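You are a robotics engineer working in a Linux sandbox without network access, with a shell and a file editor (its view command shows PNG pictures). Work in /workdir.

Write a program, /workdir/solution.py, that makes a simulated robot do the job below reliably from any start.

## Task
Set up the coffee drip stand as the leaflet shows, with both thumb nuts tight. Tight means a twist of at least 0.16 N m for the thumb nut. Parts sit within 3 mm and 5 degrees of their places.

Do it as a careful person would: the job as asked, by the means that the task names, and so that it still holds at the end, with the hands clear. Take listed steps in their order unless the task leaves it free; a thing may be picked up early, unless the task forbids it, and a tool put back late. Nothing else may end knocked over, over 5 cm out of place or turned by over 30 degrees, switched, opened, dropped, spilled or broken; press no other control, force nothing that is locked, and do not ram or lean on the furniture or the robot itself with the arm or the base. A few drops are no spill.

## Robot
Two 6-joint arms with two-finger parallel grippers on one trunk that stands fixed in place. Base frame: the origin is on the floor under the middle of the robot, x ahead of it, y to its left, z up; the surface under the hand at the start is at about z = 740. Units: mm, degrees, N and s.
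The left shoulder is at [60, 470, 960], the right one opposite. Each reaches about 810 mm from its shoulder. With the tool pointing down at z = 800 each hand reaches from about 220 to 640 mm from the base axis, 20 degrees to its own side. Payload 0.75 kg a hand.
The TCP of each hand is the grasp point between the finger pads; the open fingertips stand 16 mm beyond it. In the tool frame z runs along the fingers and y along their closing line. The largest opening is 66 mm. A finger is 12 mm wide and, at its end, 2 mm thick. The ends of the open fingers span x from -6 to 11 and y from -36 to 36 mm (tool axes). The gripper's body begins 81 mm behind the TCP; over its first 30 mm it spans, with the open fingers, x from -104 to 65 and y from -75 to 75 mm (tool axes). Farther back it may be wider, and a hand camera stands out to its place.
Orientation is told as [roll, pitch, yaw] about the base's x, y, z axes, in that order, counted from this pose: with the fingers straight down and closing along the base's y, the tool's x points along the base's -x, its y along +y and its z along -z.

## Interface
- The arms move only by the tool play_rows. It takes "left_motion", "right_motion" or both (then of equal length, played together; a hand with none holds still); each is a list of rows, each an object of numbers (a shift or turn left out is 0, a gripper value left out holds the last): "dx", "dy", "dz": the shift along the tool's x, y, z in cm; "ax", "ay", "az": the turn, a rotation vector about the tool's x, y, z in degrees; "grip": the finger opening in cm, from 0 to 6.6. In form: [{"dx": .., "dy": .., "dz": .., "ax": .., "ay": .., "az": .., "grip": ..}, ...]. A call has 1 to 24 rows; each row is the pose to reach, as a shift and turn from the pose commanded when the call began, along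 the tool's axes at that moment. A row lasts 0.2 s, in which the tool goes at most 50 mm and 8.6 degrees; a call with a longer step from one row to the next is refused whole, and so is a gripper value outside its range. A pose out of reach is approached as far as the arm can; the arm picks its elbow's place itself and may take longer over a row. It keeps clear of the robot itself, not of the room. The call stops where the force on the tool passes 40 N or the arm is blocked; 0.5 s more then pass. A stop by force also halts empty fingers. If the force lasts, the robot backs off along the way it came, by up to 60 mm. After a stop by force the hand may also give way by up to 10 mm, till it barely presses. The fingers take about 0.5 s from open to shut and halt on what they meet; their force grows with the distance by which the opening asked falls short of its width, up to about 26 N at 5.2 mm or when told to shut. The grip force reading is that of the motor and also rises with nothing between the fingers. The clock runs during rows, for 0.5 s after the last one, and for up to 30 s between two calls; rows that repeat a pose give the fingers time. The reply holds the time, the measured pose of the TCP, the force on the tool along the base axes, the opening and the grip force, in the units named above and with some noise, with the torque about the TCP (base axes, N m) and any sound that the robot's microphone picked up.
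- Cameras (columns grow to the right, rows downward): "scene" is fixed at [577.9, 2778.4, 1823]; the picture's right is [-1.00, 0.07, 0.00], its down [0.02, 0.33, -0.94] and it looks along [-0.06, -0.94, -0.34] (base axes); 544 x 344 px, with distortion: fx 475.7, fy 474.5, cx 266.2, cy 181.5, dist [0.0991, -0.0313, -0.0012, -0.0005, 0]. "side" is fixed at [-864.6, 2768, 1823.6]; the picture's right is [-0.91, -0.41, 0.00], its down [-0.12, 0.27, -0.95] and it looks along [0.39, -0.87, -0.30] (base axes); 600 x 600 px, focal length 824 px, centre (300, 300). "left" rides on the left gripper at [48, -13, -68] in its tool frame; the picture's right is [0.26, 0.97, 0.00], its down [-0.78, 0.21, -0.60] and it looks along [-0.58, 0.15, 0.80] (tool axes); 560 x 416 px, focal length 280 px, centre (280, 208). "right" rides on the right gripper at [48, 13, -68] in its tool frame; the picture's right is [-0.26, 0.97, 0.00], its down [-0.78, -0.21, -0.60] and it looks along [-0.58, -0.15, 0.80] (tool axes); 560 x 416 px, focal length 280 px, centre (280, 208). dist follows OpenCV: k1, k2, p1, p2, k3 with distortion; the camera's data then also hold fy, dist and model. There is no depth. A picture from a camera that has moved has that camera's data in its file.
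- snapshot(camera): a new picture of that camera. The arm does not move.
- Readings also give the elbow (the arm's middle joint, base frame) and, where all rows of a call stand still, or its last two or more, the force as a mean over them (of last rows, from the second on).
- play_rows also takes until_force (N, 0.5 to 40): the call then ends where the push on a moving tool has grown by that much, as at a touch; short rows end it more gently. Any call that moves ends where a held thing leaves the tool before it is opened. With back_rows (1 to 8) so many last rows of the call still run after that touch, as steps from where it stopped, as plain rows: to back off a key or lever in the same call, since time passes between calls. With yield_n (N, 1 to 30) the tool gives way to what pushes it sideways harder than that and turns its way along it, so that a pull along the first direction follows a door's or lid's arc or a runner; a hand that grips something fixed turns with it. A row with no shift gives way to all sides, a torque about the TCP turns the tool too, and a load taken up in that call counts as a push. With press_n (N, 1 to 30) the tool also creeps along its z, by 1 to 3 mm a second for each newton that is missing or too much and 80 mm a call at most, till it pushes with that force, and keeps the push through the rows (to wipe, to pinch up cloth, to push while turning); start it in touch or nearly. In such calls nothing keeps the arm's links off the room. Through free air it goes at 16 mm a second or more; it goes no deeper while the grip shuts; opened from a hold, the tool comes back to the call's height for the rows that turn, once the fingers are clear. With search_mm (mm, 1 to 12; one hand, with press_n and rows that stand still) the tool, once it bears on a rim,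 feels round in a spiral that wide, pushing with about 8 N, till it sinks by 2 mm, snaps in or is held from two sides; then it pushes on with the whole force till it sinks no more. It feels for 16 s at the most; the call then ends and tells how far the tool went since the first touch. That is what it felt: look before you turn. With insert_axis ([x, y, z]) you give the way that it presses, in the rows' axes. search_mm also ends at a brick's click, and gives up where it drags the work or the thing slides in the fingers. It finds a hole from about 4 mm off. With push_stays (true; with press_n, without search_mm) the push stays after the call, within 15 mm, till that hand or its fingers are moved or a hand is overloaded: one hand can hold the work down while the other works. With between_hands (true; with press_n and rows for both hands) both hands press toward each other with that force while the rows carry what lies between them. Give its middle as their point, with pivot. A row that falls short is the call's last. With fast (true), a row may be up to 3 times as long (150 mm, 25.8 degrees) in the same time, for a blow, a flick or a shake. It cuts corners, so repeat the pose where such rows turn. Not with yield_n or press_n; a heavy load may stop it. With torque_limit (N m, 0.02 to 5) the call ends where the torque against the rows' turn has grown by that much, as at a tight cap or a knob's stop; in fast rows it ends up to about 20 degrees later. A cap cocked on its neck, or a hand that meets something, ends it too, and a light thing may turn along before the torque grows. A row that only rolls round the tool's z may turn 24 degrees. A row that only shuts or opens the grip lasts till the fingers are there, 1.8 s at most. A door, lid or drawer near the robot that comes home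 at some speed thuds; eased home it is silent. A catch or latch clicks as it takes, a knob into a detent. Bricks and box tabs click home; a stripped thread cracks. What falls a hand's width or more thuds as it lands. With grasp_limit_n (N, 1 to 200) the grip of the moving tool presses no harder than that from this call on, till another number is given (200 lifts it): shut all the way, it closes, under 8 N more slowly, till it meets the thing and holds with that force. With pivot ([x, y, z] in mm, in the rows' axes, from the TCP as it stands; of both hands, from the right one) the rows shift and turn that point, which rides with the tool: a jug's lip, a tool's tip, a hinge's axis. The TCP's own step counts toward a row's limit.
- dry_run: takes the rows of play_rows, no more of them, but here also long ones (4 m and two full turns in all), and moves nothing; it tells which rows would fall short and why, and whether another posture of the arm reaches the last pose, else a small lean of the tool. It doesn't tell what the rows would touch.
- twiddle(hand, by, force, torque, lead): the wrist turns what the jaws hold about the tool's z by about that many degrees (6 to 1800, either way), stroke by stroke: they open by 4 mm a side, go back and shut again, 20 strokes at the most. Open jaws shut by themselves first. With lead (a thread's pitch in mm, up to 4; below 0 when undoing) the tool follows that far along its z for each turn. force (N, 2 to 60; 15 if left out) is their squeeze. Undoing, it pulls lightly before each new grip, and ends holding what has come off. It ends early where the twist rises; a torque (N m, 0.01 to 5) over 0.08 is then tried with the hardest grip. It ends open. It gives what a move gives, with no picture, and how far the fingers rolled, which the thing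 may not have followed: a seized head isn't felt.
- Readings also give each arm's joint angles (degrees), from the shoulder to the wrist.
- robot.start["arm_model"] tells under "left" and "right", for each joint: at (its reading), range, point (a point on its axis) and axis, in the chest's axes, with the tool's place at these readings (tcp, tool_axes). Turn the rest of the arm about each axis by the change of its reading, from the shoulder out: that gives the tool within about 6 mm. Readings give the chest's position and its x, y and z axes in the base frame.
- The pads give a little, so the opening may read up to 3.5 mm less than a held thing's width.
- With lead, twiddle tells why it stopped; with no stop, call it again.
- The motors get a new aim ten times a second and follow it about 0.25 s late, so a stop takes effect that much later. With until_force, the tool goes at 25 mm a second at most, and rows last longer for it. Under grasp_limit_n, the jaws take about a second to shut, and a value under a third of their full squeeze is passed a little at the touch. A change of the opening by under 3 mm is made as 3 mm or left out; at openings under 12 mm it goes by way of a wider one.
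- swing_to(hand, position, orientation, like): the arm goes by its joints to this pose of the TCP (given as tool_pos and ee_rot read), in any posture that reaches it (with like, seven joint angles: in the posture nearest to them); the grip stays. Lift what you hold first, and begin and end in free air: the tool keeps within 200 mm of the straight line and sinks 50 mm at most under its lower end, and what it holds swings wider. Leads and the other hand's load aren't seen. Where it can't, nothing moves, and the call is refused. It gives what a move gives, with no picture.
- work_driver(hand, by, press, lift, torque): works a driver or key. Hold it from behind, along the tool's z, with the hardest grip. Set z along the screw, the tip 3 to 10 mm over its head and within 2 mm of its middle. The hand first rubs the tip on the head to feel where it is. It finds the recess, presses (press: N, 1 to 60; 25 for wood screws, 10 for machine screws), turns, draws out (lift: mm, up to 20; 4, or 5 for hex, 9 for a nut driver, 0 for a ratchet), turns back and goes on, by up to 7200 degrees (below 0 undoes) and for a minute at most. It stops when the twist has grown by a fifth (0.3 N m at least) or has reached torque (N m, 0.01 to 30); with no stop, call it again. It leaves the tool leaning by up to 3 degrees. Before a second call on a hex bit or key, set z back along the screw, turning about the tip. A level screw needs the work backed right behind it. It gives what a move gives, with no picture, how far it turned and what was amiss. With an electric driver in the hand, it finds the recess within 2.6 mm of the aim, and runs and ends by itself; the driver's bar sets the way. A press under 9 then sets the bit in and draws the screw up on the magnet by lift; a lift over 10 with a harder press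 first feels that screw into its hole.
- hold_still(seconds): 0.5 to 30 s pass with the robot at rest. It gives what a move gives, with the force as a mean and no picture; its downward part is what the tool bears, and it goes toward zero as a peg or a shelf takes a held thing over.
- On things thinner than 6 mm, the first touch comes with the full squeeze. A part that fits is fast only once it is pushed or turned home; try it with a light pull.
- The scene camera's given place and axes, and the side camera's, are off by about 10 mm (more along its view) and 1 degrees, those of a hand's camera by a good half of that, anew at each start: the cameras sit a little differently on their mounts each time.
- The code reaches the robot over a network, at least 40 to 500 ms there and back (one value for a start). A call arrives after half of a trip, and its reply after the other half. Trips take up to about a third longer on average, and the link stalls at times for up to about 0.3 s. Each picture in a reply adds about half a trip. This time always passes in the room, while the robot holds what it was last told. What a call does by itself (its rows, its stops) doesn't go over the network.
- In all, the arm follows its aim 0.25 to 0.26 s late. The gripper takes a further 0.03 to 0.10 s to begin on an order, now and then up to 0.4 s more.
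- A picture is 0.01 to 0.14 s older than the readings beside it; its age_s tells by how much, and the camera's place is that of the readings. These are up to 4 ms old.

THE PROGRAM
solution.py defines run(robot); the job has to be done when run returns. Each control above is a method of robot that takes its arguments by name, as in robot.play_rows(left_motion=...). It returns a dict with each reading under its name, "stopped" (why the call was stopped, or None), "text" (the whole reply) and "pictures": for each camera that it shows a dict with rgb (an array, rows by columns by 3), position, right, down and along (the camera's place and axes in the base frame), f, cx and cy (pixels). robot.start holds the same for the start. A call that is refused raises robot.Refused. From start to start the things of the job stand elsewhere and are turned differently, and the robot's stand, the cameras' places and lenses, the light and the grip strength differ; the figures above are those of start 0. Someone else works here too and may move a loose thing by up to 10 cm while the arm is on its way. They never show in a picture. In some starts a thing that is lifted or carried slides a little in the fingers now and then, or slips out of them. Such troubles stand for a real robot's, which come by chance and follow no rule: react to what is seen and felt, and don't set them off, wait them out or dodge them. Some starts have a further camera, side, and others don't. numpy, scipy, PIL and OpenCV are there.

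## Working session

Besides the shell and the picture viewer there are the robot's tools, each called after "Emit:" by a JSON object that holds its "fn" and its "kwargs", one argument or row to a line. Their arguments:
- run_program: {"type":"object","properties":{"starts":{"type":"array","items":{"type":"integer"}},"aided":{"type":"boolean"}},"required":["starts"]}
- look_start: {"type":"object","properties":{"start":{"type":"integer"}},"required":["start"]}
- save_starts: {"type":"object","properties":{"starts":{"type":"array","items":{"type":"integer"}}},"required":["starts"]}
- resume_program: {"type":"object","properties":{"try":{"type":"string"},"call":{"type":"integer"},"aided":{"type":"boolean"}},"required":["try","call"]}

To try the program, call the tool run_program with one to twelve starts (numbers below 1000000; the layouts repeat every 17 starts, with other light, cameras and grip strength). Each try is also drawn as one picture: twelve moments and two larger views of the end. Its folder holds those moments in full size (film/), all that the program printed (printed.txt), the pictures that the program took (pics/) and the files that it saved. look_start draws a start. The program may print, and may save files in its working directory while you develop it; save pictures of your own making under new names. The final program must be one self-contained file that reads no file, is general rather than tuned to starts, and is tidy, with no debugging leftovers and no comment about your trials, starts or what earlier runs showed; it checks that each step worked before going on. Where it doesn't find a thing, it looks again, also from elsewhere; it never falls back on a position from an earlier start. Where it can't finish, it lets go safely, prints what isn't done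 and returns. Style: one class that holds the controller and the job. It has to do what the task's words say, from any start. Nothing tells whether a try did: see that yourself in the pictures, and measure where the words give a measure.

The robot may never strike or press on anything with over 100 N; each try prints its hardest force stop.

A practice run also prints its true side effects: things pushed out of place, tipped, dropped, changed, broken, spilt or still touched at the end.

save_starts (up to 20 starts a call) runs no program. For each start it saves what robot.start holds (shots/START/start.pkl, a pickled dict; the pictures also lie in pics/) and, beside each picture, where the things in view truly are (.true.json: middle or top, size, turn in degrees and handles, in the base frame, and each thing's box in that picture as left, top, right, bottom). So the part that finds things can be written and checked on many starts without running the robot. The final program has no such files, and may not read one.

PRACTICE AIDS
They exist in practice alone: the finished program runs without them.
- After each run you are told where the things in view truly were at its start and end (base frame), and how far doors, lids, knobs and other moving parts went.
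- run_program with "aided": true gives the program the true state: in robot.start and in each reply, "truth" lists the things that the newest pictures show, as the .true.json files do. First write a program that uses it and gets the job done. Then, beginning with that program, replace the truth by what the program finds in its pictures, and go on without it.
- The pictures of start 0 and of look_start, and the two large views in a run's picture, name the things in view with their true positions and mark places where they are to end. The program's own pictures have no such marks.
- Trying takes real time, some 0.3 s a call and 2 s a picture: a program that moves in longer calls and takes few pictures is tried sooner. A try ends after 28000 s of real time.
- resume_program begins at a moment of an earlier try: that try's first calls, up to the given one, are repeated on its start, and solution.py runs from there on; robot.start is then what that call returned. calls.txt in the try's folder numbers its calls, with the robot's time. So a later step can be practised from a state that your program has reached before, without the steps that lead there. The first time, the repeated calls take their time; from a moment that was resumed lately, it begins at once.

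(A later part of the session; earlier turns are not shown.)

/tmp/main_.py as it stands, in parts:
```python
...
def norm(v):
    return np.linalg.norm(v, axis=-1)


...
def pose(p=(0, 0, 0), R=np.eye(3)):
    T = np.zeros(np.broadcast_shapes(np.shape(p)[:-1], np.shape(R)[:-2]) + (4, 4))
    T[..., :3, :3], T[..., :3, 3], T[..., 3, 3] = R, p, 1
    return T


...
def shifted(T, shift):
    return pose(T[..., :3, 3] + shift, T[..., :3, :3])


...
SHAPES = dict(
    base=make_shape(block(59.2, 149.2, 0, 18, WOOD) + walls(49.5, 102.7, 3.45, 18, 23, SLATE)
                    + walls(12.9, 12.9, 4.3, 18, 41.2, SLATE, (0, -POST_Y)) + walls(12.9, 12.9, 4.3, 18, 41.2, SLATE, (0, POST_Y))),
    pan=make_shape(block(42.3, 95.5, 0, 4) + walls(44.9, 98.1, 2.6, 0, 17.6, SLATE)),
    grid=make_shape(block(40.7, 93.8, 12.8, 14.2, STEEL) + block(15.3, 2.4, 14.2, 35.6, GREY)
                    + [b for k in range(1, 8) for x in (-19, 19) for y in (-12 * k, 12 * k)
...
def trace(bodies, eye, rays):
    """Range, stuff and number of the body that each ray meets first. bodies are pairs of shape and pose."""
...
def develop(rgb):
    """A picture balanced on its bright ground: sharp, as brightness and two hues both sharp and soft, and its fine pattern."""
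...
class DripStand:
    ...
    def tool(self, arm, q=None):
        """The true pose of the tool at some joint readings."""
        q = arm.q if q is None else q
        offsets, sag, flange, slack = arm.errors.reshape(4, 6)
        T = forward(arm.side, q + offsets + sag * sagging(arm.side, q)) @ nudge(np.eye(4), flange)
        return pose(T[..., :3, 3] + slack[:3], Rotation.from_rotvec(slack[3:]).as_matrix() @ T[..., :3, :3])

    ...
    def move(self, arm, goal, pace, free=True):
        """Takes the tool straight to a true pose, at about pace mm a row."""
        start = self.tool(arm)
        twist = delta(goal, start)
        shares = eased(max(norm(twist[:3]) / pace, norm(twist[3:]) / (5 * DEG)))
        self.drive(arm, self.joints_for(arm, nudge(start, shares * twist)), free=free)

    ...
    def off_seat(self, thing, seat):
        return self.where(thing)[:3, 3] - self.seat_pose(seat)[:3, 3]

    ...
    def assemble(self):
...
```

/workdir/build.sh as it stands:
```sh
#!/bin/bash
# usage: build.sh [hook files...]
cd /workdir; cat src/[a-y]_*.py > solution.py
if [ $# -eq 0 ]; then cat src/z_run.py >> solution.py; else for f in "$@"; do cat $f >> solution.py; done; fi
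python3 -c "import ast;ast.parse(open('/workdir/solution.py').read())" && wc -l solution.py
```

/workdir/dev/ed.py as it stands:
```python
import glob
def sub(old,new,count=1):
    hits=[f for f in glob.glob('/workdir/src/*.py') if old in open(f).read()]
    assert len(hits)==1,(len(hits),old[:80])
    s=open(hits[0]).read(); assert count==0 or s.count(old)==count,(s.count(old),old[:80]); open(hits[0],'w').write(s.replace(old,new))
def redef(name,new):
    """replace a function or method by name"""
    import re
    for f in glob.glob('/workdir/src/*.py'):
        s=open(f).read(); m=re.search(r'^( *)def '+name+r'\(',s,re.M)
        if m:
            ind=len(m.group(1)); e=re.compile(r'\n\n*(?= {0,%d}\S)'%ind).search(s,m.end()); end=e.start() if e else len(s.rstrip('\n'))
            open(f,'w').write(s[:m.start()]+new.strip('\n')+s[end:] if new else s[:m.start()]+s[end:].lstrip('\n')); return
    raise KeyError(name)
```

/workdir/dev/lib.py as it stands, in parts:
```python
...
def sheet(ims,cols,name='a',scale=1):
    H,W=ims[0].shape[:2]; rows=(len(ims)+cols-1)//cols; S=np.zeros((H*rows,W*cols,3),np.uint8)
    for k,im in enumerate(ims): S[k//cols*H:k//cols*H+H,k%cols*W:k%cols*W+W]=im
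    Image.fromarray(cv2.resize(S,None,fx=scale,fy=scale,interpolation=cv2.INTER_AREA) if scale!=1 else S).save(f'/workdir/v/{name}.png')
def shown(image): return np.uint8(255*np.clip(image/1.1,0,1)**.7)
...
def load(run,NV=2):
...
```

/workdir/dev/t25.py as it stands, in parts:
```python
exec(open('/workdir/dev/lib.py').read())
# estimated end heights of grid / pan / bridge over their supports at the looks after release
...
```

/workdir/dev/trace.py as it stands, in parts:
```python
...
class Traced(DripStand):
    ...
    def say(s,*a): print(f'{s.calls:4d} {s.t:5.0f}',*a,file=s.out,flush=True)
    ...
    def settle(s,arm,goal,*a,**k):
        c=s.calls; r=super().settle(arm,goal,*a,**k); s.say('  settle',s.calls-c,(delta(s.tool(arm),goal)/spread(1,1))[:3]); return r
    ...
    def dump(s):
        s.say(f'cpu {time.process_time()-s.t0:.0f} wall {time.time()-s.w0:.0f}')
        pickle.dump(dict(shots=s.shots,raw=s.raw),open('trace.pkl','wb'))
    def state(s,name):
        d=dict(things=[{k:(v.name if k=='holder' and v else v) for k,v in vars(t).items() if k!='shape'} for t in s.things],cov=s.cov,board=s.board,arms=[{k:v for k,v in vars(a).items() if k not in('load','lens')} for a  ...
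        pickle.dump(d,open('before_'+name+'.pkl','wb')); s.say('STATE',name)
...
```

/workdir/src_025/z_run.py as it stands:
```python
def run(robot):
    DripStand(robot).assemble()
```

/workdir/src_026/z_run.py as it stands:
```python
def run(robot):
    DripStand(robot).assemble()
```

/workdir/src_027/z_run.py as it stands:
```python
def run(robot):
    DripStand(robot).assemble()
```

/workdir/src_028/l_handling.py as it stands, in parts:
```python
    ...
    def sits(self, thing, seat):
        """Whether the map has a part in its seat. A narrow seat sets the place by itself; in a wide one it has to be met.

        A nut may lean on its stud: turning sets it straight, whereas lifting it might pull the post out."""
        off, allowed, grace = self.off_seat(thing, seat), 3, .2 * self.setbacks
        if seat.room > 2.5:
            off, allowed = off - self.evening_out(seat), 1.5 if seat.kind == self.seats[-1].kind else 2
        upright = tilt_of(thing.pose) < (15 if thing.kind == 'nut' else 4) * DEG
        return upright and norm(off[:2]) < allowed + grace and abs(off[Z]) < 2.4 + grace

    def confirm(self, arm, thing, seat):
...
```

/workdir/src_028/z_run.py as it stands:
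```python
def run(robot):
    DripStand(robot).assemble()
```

```bash
cd /workdir && cat > dev/lastpics.py <<'EOF'
"""lastpics.py run... : the picture before each run's lids go on is picked by hand; shows every 3rd of the last 40"""
exec(open('/workdir/dev/lib.py').read())
ims=[]
for r in sys.argv[2:]:
    F=sorted(glob.glob(f'/workdir/runs/{r}/pics/*.png'),key=lambda f:int(os.path.basename(f).split('_')[0]))
    for f in [F[int(k)] for k in sys.argv[1].split(',')]:
        im=np.ascontiguousarray(shown(develop(np.array(Image.open(f).convert('RGB'))).image)); cv2.putText(im,r[-3:]+' '+os.path.basename(f)[:-4],(4,20),0,.7,(255,0,0),2); ims.append(im)
sheet(ims,len(sys.argv[1].split(',')),scale=.55)
EOF
python3 dev/lastpics.py -24,-21,-18,-15,-1 028_start222 028_start225 028_start227 028_start237
```

```text
(no output)
```

View /workdir/v/a.png

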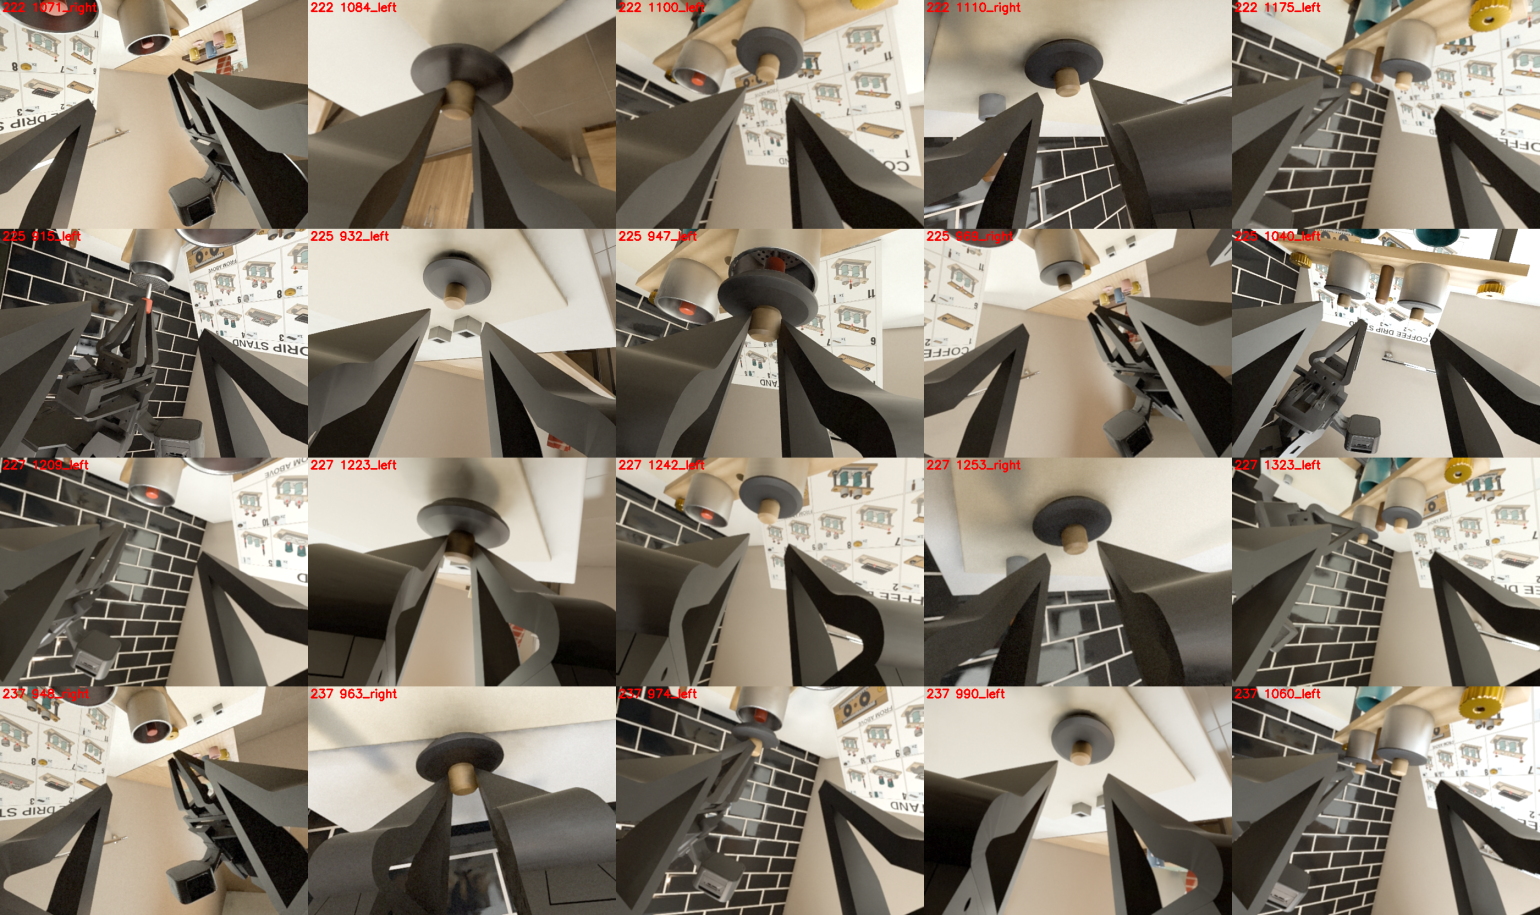

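```bash
cd /workdir && cat dev/full.py dev/shove.py && cat > /tmp/e.py <<'EOF'
exec(open('dev/ed.py').read())
sub("""        return upright and norm(off[:2]) < allowed + grace and abs(off[Z]) < 2.4 + grace
""","""        on_rim = thing.shape.radius > 90 and off[Z] + np.abs(thing.pose[Z, :2]) @ thing.shape.high[:2] > 1.7 + grace
        return upright and not on_rim and norm(off[:2]) < allowed + grace and abs(off[Z]) < 2.4 + grace
""")
sub("""        A nut may lean on its stud: turning sets it straight, whereas lifting it might pull the post out.\"\"\"""","""        A long part must be down at all its corners. A nut may lean on its stud: turning sets it straight,
        whereas lifting it might pull the post out.\"\"\"""")
EOF
python3 /tmp/e.py; grep -n "def sits" -A13 src/l_handling.py
cat > /tmp/q.py <<'EOF'
exec(open('/workdir/dev/lib.py').read())
R={'pan':[],'grid':[],'bridge':[]}
for run in sorted(glob.glob('runs/02[3457]_*')):
    S=pickle.load(open(run+'/trace.pkl','rb'))['shots']
    st={l.split()[-1]:int(l.split()[0]) for l in open(run+'/log.txt') if ' STATE ' in l}
    for kind,nxt,sup,h in (('pan','grid','base',18),('grid','beaker','pan',4),('bridge','nut','post',130)):
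        if nxt not in st: continue
        s=[x for x in S if x['call']<=st[nxt]][-1]; T=[T for k,T,q in s['things'] if k==kind][0]; z=np.mean([T[2,3] for k,T,q in s['things'] if k==sup])
        R[kind].append(T[2,3]-z-h+np.abs(T[2,:2])@SHAPES[kind].high[:2])
for k in R: print(k,np.sort(R[k])[::-1][:12])
EOF
python3 /tmp/q.py
```

```text
def run(robot):
    j=Traced(robot)
    try: j.assemble()
    except Exception: j.say(traceback.format_exc()); print('CRASH',traceback.format_exc()[-300:])
    j.state('end'); j.dump(); print(f'{j.calls} calls {j.t:.0f}s', *[t[:50] for t in j.troubles[:8]],sep='; ')
class Shoved(Traced):
    """dev only: falsifies the stand's place in the map in some starts"""
    def __init__(s,robot):
        super().__init__(robot); p=np.array(robot.start['pictures']['left']['position'])
        plain=[[318.5,191.1,1118.2],[332.9,294.0,1069.8],[360.1,279.3,1083.9],[378.5,281.5,1116.5],[324.9,180.3,1103.3],[287.9,100.3,1081.5],[305.0,213.5,1090.7]]
        luck=np.random.default_rng(int(p.sum()*10)); s.sx=luck.choice([-1,1])
        s.when=None if norm(p-plain).min()<1.5 else luck.choice(['beaker','post','bridge','nut','nut','cup','lid']); s.say('SHOVE AT',s.when)
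    def do_step(s,kind):
        if kind==s.when:
            T=nudge(s.base.pose,np.array([s.sx*16,-14,0,0,0,7*DEG*s.sx])); push=T@inv(s.base.pose)
            for t in s.things:
                if t.placed: t.pose=push@t.pose
            s.say('SHOVED',s.sx)
        return super().do_step(kind)
    def find_stand(s):
        T=s.base.pose
        try: return super().find_stand()
        finally: s.say('  FOUND STAND',delta(s.base.pose,T)/spread(1,1))
def run(robot):
    j=Shoved(robot)
    try: j.assemble()
    except Exception: j.say(traceback.format_exc()); print('CRASH',traceback.format_exc()[-300:])
    j.state('end'); j.dump(); print(f'{j.calls} calls {j.t:.0f}s shove {j.when}', *[t[:40] for t in j.troubles[:6]],len(j.troubles),sep='; ')
145:    def sits(self, thing, seat):
146-        """Whether the map has a part in its seat. A narrow seat sets the place by itself; in a wide one it has to be met.
147-
148-        A long part must be down at all its corners. A nut may lean on its stud: turning sets it straight,
149-        whereas lifting it might pull the post out."""
150-        off, allowed, grace = self.off_seat(thing, seat), 3, .2 * self.setbacks
151-        if seat.room > 2.5:
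152-            off, allowed = off - self.evening_out(seat), 1.5 if seat.kind == self.seats[-1].kind else 2
153-        upright = tilt_of(thing.pose) < (15 if thing.kind == 'nut' else 4) * DEG
154-        on_rim = thing.shape.radius > 90 and off[Z] + np.abs(thing.pose[Z, :2]) @ thing.shape.high[:2] > 1.7 + grace
155-        return upright and not on_rim and norm(off[:2]) < allowed + grace and abs(off[Z]) < 2.4 + grace
156-
157-    def confirm(self, arm, thing, seat):
158-        """Checks by sight that a part sits in its seat, from new places while there is doubt."""
pan [3.96 0.76 0.7  0.69 0.53 0.51 0.5  0.47 0.41 0.4  0.38 0.37]
grid [2.83 2.29 0.73 0.66 0.65 0.64 0.64 0.63 0.61 0.61 0.6  0.59]
bridge [0.87 0.79 0.76 0.72 0.72 0.7  0.69 0.66 0.65 0.6  0.59 0.59]
```

```bash
cd /workdir && cat > /tmp/e.py <<'EOF'
exec(open('dev/ed.py').read())
sub("on_rim = thing.shape.radius > 90 and","on_rim = thing.kind in ('pan', 'grid') and")
sub("A long part must be down at all its corners.","Pan and grid must be down at all corners.")
EOF
python3 /tmp/e.py
cat > dev/cock.py <<'EOF'
class Cocked(Traced):
    """dev only: lets go of pan or grid off its place once, and ends after the beakers"""
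    def __init__(s,robot):
        super().__init__(robot); p=np.array(robot.start['pictures']['left']['position'])
        luck=np.random.default_rng(int(p.sum()*10)); s.miss_by={'grid':np.array([[0,3.6,1.],[0,-3.6,1.],[3.2,0,1.]])[luck.integers(3)]}
    def release(s,arm,seat,drop):
        if seat.final and seat.kind in s.miss_by:
            d=s.miss_by.pop(seat.kind); s.say('COCK',d); off=s.off_seat(arm.load,seat); T=shifted(s.tool(arm),-off+[0,0,5]); s.settle(arm,T,1); s.settle(arm,shifted(T,d*[1,1,0]),.6); s.move(arm,shifted(T,d-[0,0,5.5]),4,free=False); s.say('  now',s.off_seat(arm.load,seat))
        return super().release(arm,seat,drop)
    def do_step(s,kind):
        if kind=='post': raise RuntimeError('end of test')
        return super().do_step(kind)
def run(robot):
    j=Cocked(robot)
    try: j.assemble()
    except Exception: j.say(traceback.format_exc()); print('CRASH',traceback.format_exc()[-300:])
    j.state('end'); j.dump(); print(f'{j.calls} calls {j.t:.0f}s', *[t[:40] for t in j.troubles[:6]],len(j.troubles),sep='; ')
EOF
./build.sh dev/trace.py dev/cock.py
```

```text
2130 solution.py
```

Emit:
{"fn": "run_program", "kwargs": {
  "starts": [221,224,227,232,234,237],
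  "aided": true
}}

```text
start 221: the program ran to its end; ended at 537 s after 268 calls; force stops 0; side effects: none; picture: runs/029_start221/film.png
truly, at the start (base frame, mm): drip pan middle [574.0, 412.0, 757.0], turned 91.0 degrees; drip grid middle [538.0, -275.0, 766.0], turned -90.0 degrees; stand bridge middle [326.0, 74.0, 762.0], turned -96.0 degrees; coffee brush middle [320.0, -360.0, 787.0], turned -90.0 degrees; coffee beaker middle [422.0, 230.0, 785.0], turned -90.0 degrees; filter cup middle [418.0, -177.0, 777.0], turned 87.0 degrees; press disc middle [417.0, -398.0, 767.0], turned -103.0 degrees; filter lid middle [320.0, -220.0, 761.0], turned 55.0 degrees; stand post middle [380.0, 415.0, 825.0], turned -90.0 degrees; coffee beaker middle [536.0, 224.0, 785.0], turned 86.0 degrees; filter cup middle [430.0, -283.0, 777.0], turned -90.0 degrees; press disc middle [293.0, -428.0, 764.0], turned -179.0 degrees; filter lid middle [316.0, 340.0, 761.0], turned -166.0 degrees; stand post middle [445.0, 415.0, 825.0], turned -90.0 degrees; thumb nut middle [309.0, 427.0, 755.0], turned -129.0 degrees; thumb nut middle [436.0, 374.0, 755.0], turned 176.0 degrees
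truly, at the end (base frame, mm): drip pan middle [461.0, 15.0, 775.0], turned -90.0 degrees; drip grid middle [461.0, 15.0, 788.0], turned -90.0 degrees; stand bridge middle [326.0, 74.0, 762.0], turned -96.0 degrees; coffee brush middle [320.0, -360.0, 787.0], turned -90.0 degrees; coffee beaker middle [461.0, 67.0, 821.0], turned 0.0 degrees; filter cup middle [346.0, -158.0, 777.0], turned 86.0 degrees; press disc middle [417.0, -398.0, 767.0], turned -103.0 degrees; filter lid middle [320.0, -220.0, 761.0], turned 55.0 degrees; stand post middle [380.0, 415.0, 825.0], turned -90.0 degrees; coffee beaker middle [461.0, -37.0, 821.0], turned 116.0 degrees; filter cup middle [430.0, -283.0, 777.0], turned -90.0 degrees; press disc middle [293.0, -428.0, 764.0], turned -179.0 degrees; filter lid middle [316.0, 340.0, 761.0], turned -166.0 degrees; stand post middle [445.0, 415.0, 825.0], turned -90.0 degrees; thumb nut middle [309.0, 427.0, 755.0], turned -129.0 degrees; thumb nut middle [436.0, 374.0, 755.0], turned 176.0 degrees
Not done: post, bridge, nut, cup, disc, lid, brush. The reason: end of test.
268 calls 537s; 135:the grid sits askew; 1

start 224: the program ran to its end; ended at 472 s after 248 calls; force stops 0; side effects: none; picture: runs/029_start224/film.png
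truly, at the start (base frame, mm): drip pan middle [532.0, 305.0, 757.0], turned -90.0 degrees; drip grid middle [538.0, -275.0, 766.0], turned -90.0 degrees; stand bridge middle [318.0, 15.0, 762.0], turned -90.0 degrees; coffee brush middle [320.0, -360.0, 787.0], turned -90.0 degrees; coffee beaker middle [422.0, 230.0, 785.0], turned -90.0 degrees; filter cup middle [430.0, -195.0, 777.0], turned -90.0 degrees; press disc middle [340.0, -190.0, 767.0], turned -90.0 degrees; filter lid middle [288.0, -271.0, 761.0], turned -55.0 degrees; stand post middle [380.0, 415.0, 825.0], turned -90.0 degrees; coffee beaker middle [422.0, 320.0, 785.0], turned -90.0 degrees; filter cup middle [430.0, -283.0, 777.0], turned -90.0 degrees; press disc middle [383.0, -404.0, 767.0], turned -161.0 degrees; filter lid middle [299.0, 422.0, 761.0], turned -107.0 degrees; stand post middle [445.0, 415.0, 825.0], turned -90.0 degrees; thumb nut middle [282.0, 283.0, 755.0], turned 145.0 degrees; thumb nut middle [305.0, 226.0, 755.0], turned 39.0 degrees
truly, at the end (base frame, mm): drip pan middle [460.0, 14.0, 775.0], turned -90.0 degrees; drip grid middle [460.0, 14.0, 788.0], turned -90.0 degrees; stand bridge middle [318.0, 15.0, 762.0], turned -90.0 degrees; coffee brush middle [320.0, -360.0, 787.0], turned -90.0 degrees; coffee beaker middle [460.0, -37.0, 821.0], turned -57.0 degrees; filter cup middle [430.0, -195.0, 777.0], turned -90.0 degrees; press disc middle [340.0, -190.0, 767.0], turned -90.0 degrees; filter lid middle [288.0, -271.0, 761.0], turned -55.0 degrees; stand post middle [380.0, 415.0, 825.0], turned -90.0 degrees; coffee beaker middle [460.0, 67.0, 821.0], turned -162.0 degrees; filter cup middle [430.0, -283.0, 777.0], turned -90.0 degrees; press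 disc middle [383.0, -404.0, 767.0], turned -161.0 degrees; filter lid middle [299.0, 422.0, 761.0], turned -107.0 degrees; stand post middle [445.0, 415.0, 825.0], turned -90.0 degrees; thumb nut middle [282.0, 283.0, 755.0], turned 145.0 degrees; thumb nut middle [305.0, 226.0, 755.0], turned 39.0 degrees
Not done: post, bridge, nut, cup, disc, lid, brush. The reason: end of test.
248 calls 472s; 141:the grid sits askew; 1

start 227: the program ran to its end; ended at 838 s after 430 calls; force stops 0; side effects: none; picture: runs/029_start227/film.png
truly, at the start (base frame, mm): drip pan middle [682.0, 255.0, 757.0], turned -90.0 degrees; drip grid middle [747.0, -361.0, 762.0], turned -125.0 degrees; stand bridge middle [468.0, -35.0, 762.0], turned -90.0 degrees; coffee brush middle [470.0, -410.0, 787.0], turned -90.0 degrees; coffee beaker middle [574.0, 195.0, 785.0], turned 91.0 degrees; filter cup middle [580.0, -245.0, 777.0], turned -90.0 degrees; press disc middle [451.0, -235.0, 767.0], turned -102.0 degrees; filter lid middle [490.0, -325.0, 761.0], turned -90.0 degrees; stand post middle [530.0, 365.0, 825.0], turned -90.0 degrees; coffee beaker middle [443.0, 394.0, 785.0], turned 123.0 degrees; filter cup middle [580.0, -333.0, 777.0], turned -90.0 degrees; press disc middle [463.0, -478.0, 764.0], turned -134.0 degrees; filter lid middle [456.0, 260.0, 761.0], turned -80.0 degrees; stand post middle [595.0, 365.0, 825.0], turned -90.0 degrees; thumb nut middle [501.0, 152.0, 755.0], turned -49.0 degrees; thumb nut middle [413.0, 148.0, 753.0], turned -87.0 degrees
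truly, at the end (base frame, mm): drip pan middle [610.0, -35.0, 775.0], turned -90.0 degrees; drip grid middle [611.0, -35.0, 788.0], turned -90.0 degrees; stand bridge middle [468.0, -36.0, 762.0], turned -90.0 degrees; coffee brush middle [470.0, -410.0, 787.0], turned -90.0 degrees; coffee beaker middle [610.0, 18.0, 821.0], turned 141.0 degrees; filter cup middle [580.0, -245.0, 777.0], turned -90.0 degrees; press disc middle [451.0, -235.0, 767.0], turned -102.0 degrees; filter lid middle [490.0, -325.0, 761.0], turned -90.0 degrees; stand post middle [530.0, 365.0, 825.0], turned -90.0 degrees; coffee beaker middle [610.0, -87.0, 821.0], turned -143.0 degrees; filter cup middle [580.0, -333.0, 777.0], turned -90.0 degrees; press disc middle [463.0, -479.0, 764.0], turned -134.0 degrees; filter lid middle [456.0, 260.0, 761.0], turned -80.0 degrees; stand post middle [595.0, 365.0, 825.0], turned -90.0 degrees; thumb nut middle [501.0, 152.0, 755.0], turned -49.0 degrees; thumb nut middle [414.0, 148.0, 752.0], turned -83.0 degrees
Not done: post, bridge, nut, cup, disc, lid, brush. The reason: end of test.
430 calls 838s; 246:the grid sits askew; 1

start 232: the program ran to its end; ended at 581 s after 320 calls; force stops 0; side effects: none; picture: runs/029_start232/film.png
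truly, at the start (base frame, mm): drip pan middle [638.0, 197.0, 757.0], turned 72.0 degrees; drip grid middle [647.0, -491.0, 762.0], turned 176.0 degrees; stand bridge middle [368.0, -135.0, 762.0], turned -90.0 degrees; coffee brush middle [370.0, -510.0, 787.0], turned -90.0 degrees; coffee beaker middle [460.0, 164.0, 785.0], turned -17.0 degrees; filter cup middle [480.0, -345.0, 777.0], turned -90.0 degrees; press disc middle [485.0, -420.0, 767.0], turned 53.0 degrees; filter lid middle [390.0, -425.0, 761.0], turned -90.0 degrees; stand post middle [430.0, 265.0, 825.0], turned -90.0 degrees; coffee beaker middle [328.0, 183.0, 785.0], turned -13.0 degrees; filter cup middle [573.0, -396.0, 777.0], turned 97.0 degrees; press disc middle [313.0, -344.0, 766.0], turned -100.0 degrees; filter lid middle [354.0, 275.0, 761.0], turned -62.0 degrees; stand post middle [495.0, 265.0, 825.0], turned -90.0 degrees; thumb nut middle [361.0, 112.0, 755.0], turned -133.0 degrees; thumb nut middle [605.0, -87.0, 755.0], turned 173.0 degrees
truly, at the end (base frame, mm): drip pan middle [511.0, -134.0, 775.0], turned 90.0 degrees; drip grid middle [510.0, -135.0, 788.0], turned 90.0 degrees; stand bridge middle [368.0, -135.0, 762.0], turned -90.0 degrees; coffee brush middle [370.0, -510.0, 787.0], turned -90.0 degrees; coffee beaker middle [511.0, -83.0, 821.0], turned -75.0 degrees; filter cup middle [480.0, -345.0, 777.0], turned -90.0 degrees; press disc middle [485.0, -420.0, 767.0], turned 53.0 degrees; filter lid middle [390.0, -425.0, 761.0], turned -90.0 degrees; stand post middle [430.0, 265.0, 825.0], turned -90.0 degrees; coffee beaker middle [510.0, -188.0, 821.0], turned 1.0 degrees; filter cup middle [573.0, -396.0, 777.0], turned 97.0 degrees; press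 disc middle [313.0, -344.0, 766.0], turned -100.0 degrees; filter lid middle [354.0, 275.0, 761.0], turned -62.0 degrees; stand post middle [495.0, 265.0, 825.0], turned -90.0 degrees; thumb nut middle [338.0, 54.0, 755.0], turned 140.0 degrees; sugar pot middle [505.0, 617.0, 766.0], turned -125.0 degrees
Not done: post, bridge, nut, cup, disc, lid, brush. The reason: end of test.
320 calls 581s; 90:the fingers are held up at the pan; 210:the grid sits askew; 2

start 234: the program ran to its end; ended at 569 s after 289 calls; force stops 0; side effects: none; picture: runs/029_start234/film.png
truly, at the start (base frame, mm): drip pan middle [626.0, 350.0, 757.0], turned -170.0 degrees; drip grid middle [588.0, -325.0, 766.0], turned -90.0 degrees; stand bridge middle [368.0, -35.0, 762.0], turned -90.0 degrees; coffee brush middle [370.0, -410.0, 787.0], turned -90.0 degrees; coffee beaker middle [455.0, 215.0, 785.0], turned -84.0 degrees; filter cup middle [480.0, -245.0, 777.0], turned -90.0 degrees; press disc middle [380.0, -251.0, 767.0], turned 1.0 degrees; filter lid middle [390.0, -325.0, 761.0], turned -90.0 degrees; stand post middle [430.0, 365.0, 825.0], turned -90.0 degrees; coffee beaker middle [352.0, 413.0, 782.0], turned 82.0 degrees; filter cup middle [485.0, -319.0, 777.0], turned 5.0 degrees; press disc middle [440.0, -472.0, 766.0], turned -63.0 degrees; filter lid middle [378.0, 300.0, 761.0], turned -90.0 degrees; stand post middle [495.0, 365.0, 825.0], turned -90.0 degrees; thumb nut middle [445.0, 294.0, 755.0], turned -35.0 degrees; thumb nut middle [357.0, 155.0, 755.0], turned -27.0 degrees
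truly, at the end (base frame, mm): drip pan middle [510.0, -35.0, 775.0], turned 90.0 degrees; drip grid middle [510.0, -35.0, 788.0], turned -90.0 degrees; stand bridge middle [368.0, -35.0, 762.0], turned -90.0 degrees; coffee brush middle [370.0, -410.0, 787.0], turned -90.0 degrees; coffee beaker middle [508.0, -86.0, 821.0], turned -139.0 degrees; filter cup middle [480.0, -245.0, 777.0], turned -90.0 degrees; press disc middle [380.0, -251.0, 767.0], turned 1.0 degrees; filter lid middle [390.0, -325.0, 761.0], turned -90.0 degrees; stand post middle [430.0, 365.0, 825.0], turned -90.0 degrees; coffee beaker middle [510.0, 18.0, 821.0], turned -95.0 degrees; filter cup middle [485.0, -319.0, 777.0], turned 5.0 degrees; press disc middle [440.0, -472.0, 766.0], turned -63.0 degrees; filter lid middle [378.0, 300.0, 761.0], turned -90.0 degrees; stand post middle [495.0, 365.0, 825.0], turned -90.0 degrees; thumb nut middle [445.0, 294.0, 755.0], turned -35.0 degrees; thumb nut middle [357.0, 155.0, 755.0], turned -27.0 degrees
Not done: post, bridge, nut, cup, disc, lid, brush. The reason: end of test.
289 calls 569s; 170:the grid sits askew; 1

start 237: the program ran to its end; ended at 650 s after 330 calls; force stops 0; side effects: none; picture: runs/029_start237/film.png
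truly, at the start (base frame, mm): drip pan middle [683.0, 362.0, 757.0], turned -77.0 degrees; drip grid middle [686.0, -359.0, 762.0], turned -90.0 degrees; stand bridge middle [418.0, 15.0, 762.0], turned -90.0 degrees; coffee brush middle [420.0, -360.0, 787.0], turned -90.0 degrees; coffee beaker middle [522.0, 230.0, 785.0], turned -90.0 degrees; filter cup middle [618.0, -182.0, 777.0], turned -14.0 degrees; press disc middle [509.0, -180.0, 767.0], turned -108.0 degrees; filter lid middle [504.0, -421.0, 760.0], turned 148.0 degrees; stand post middle [480.0, 415.0, 825.0], turned -90.0 degrees; coffee beaker middle [556.0, 346.0, 785.0], turned 59.0 degrees; filter cup middle [545.0, -270.0, 777.0], turned 99.0 degrees; press disc middle [595.0, -413.0, 767.0], turned -155.0 degrees; filter lid middle [421.0, 305.0, 761.0], turned -102.0 degrees; stand post middle [545.0, 415.0, 825.0], turned -90.0 degrees; thumb nut middle [430.0, 213.0, 755.0], turned -90.0 degrees; thumb nut middle [363.0, 375.0, 751.0], turned -64.0 degrees
truly, at the end (base frame, mm): drip pan middle [560.0, 15.0, 775.0], turned -90.0 degrees; drip grid middle [560.0, 14.0, 788.0], turned -90.0 degrees; stand bridge middle [418.0, 15.0, 762.0], turned -90.0 degrees; coffee brush middle [420.0, -360.0, 787.0], turned -90.0 degrees; coffee beaker middle [561.0, -37.0, 821.0], turned -149.0 degrees; filter cup middle [618.0, -182.0, 777.0], turned -14.0 degrees; press disc middle [509.0, -180.0, 767.0], turned -108.0 degrees; filter lid middle [504.0, -421.0, 760.0], turned 148.0 degrees; stand post middle [480.0, 415.0, 825.0], turned -90.0 degrees; coffee beaker middle [560.0, 66.0, 821.0], turned -61.0 degrees; filter cup middle [545.0, -270.0, 777.0], turned 99.0 degrees; press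 disc middle [595.0, -413.0, 767.0], turned -155.0 degrees; filter lid middle [421.0, 305.0, 761.0], turned -102.0 degrees; stand post middle [545.0, 415.0, 825.0], turned -90.0 degrees; thumb nut middle [430.0, 213.0, 755.0], turned -90.0 degrees; thumb nut middle [362.0, 375.0, 751.0], turned -63.0 degrees
Not done: post, bridge, nut, cup, disc, lid, brush. The reason: end of test.
330 calls 650s; 186:the grid sits askew; 263:the beaker sits askew; 2
```

```bash
cd /workdir && ./build.sh && cp solution.py solution_030.py && cp -r src src_030 && sed -n 1,30p solution.py && grep -n -i -E "truth|open\(|pickle|trial|debug|TODO|^class " solution.py; python3 - <<'EOF'
import ast,re,collections
s=open('/workdir/solution.py').read(); t=ast.parse(s)
names=[n.name for n in ast.walk(t) if isinstance(n,ast.FunctionDef)]+[x.id for n in t.body if isinstance(n,ast.Assign) for g in n.targets for x in ast.walk(g) if isinstance(x,ast.Name)]
print('unused:',[n for n in names if len(re.findall(r'\b'+n+r'\b',s))<2]); print('max line',max(map(len,s.split('\n'))))
EOF
```

```text
2016 solution.py
"""Sets up the coffee drip stand with two arms, guided by the hand cameras.

The parts' shapes are matched to the edges in the pictures. One Kalman filter keeps the poses of all
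parts together with the errors of both arms. Grips are planned against that map, and every step is
checked by sight and by the arm's readings. Lengths are in mm, angles in radians.
"""
from types import SimpleNamespace as Record

import cv2
import numpy as np
from scipy.optimize import linear_sum_assignment
from scipy.spatial.transform import Rotation

DEG = np.pi / 180
X, Y, Z = range(3)
UP = np.array([0., 0., 1.])


# ---------------------------------------------------------------- rigid motions

def norm(v):
    return np.linalg.norm(v, axis=-1)


def unit(v):
    return v / (norm(v)[..., None] + 1e-12)


def ramp(value, low, high):
    return np.clip((value - low) / (high - low), 0, 1)
903:class DripStand:
unused: ['run', '__init__']
max line 150
```

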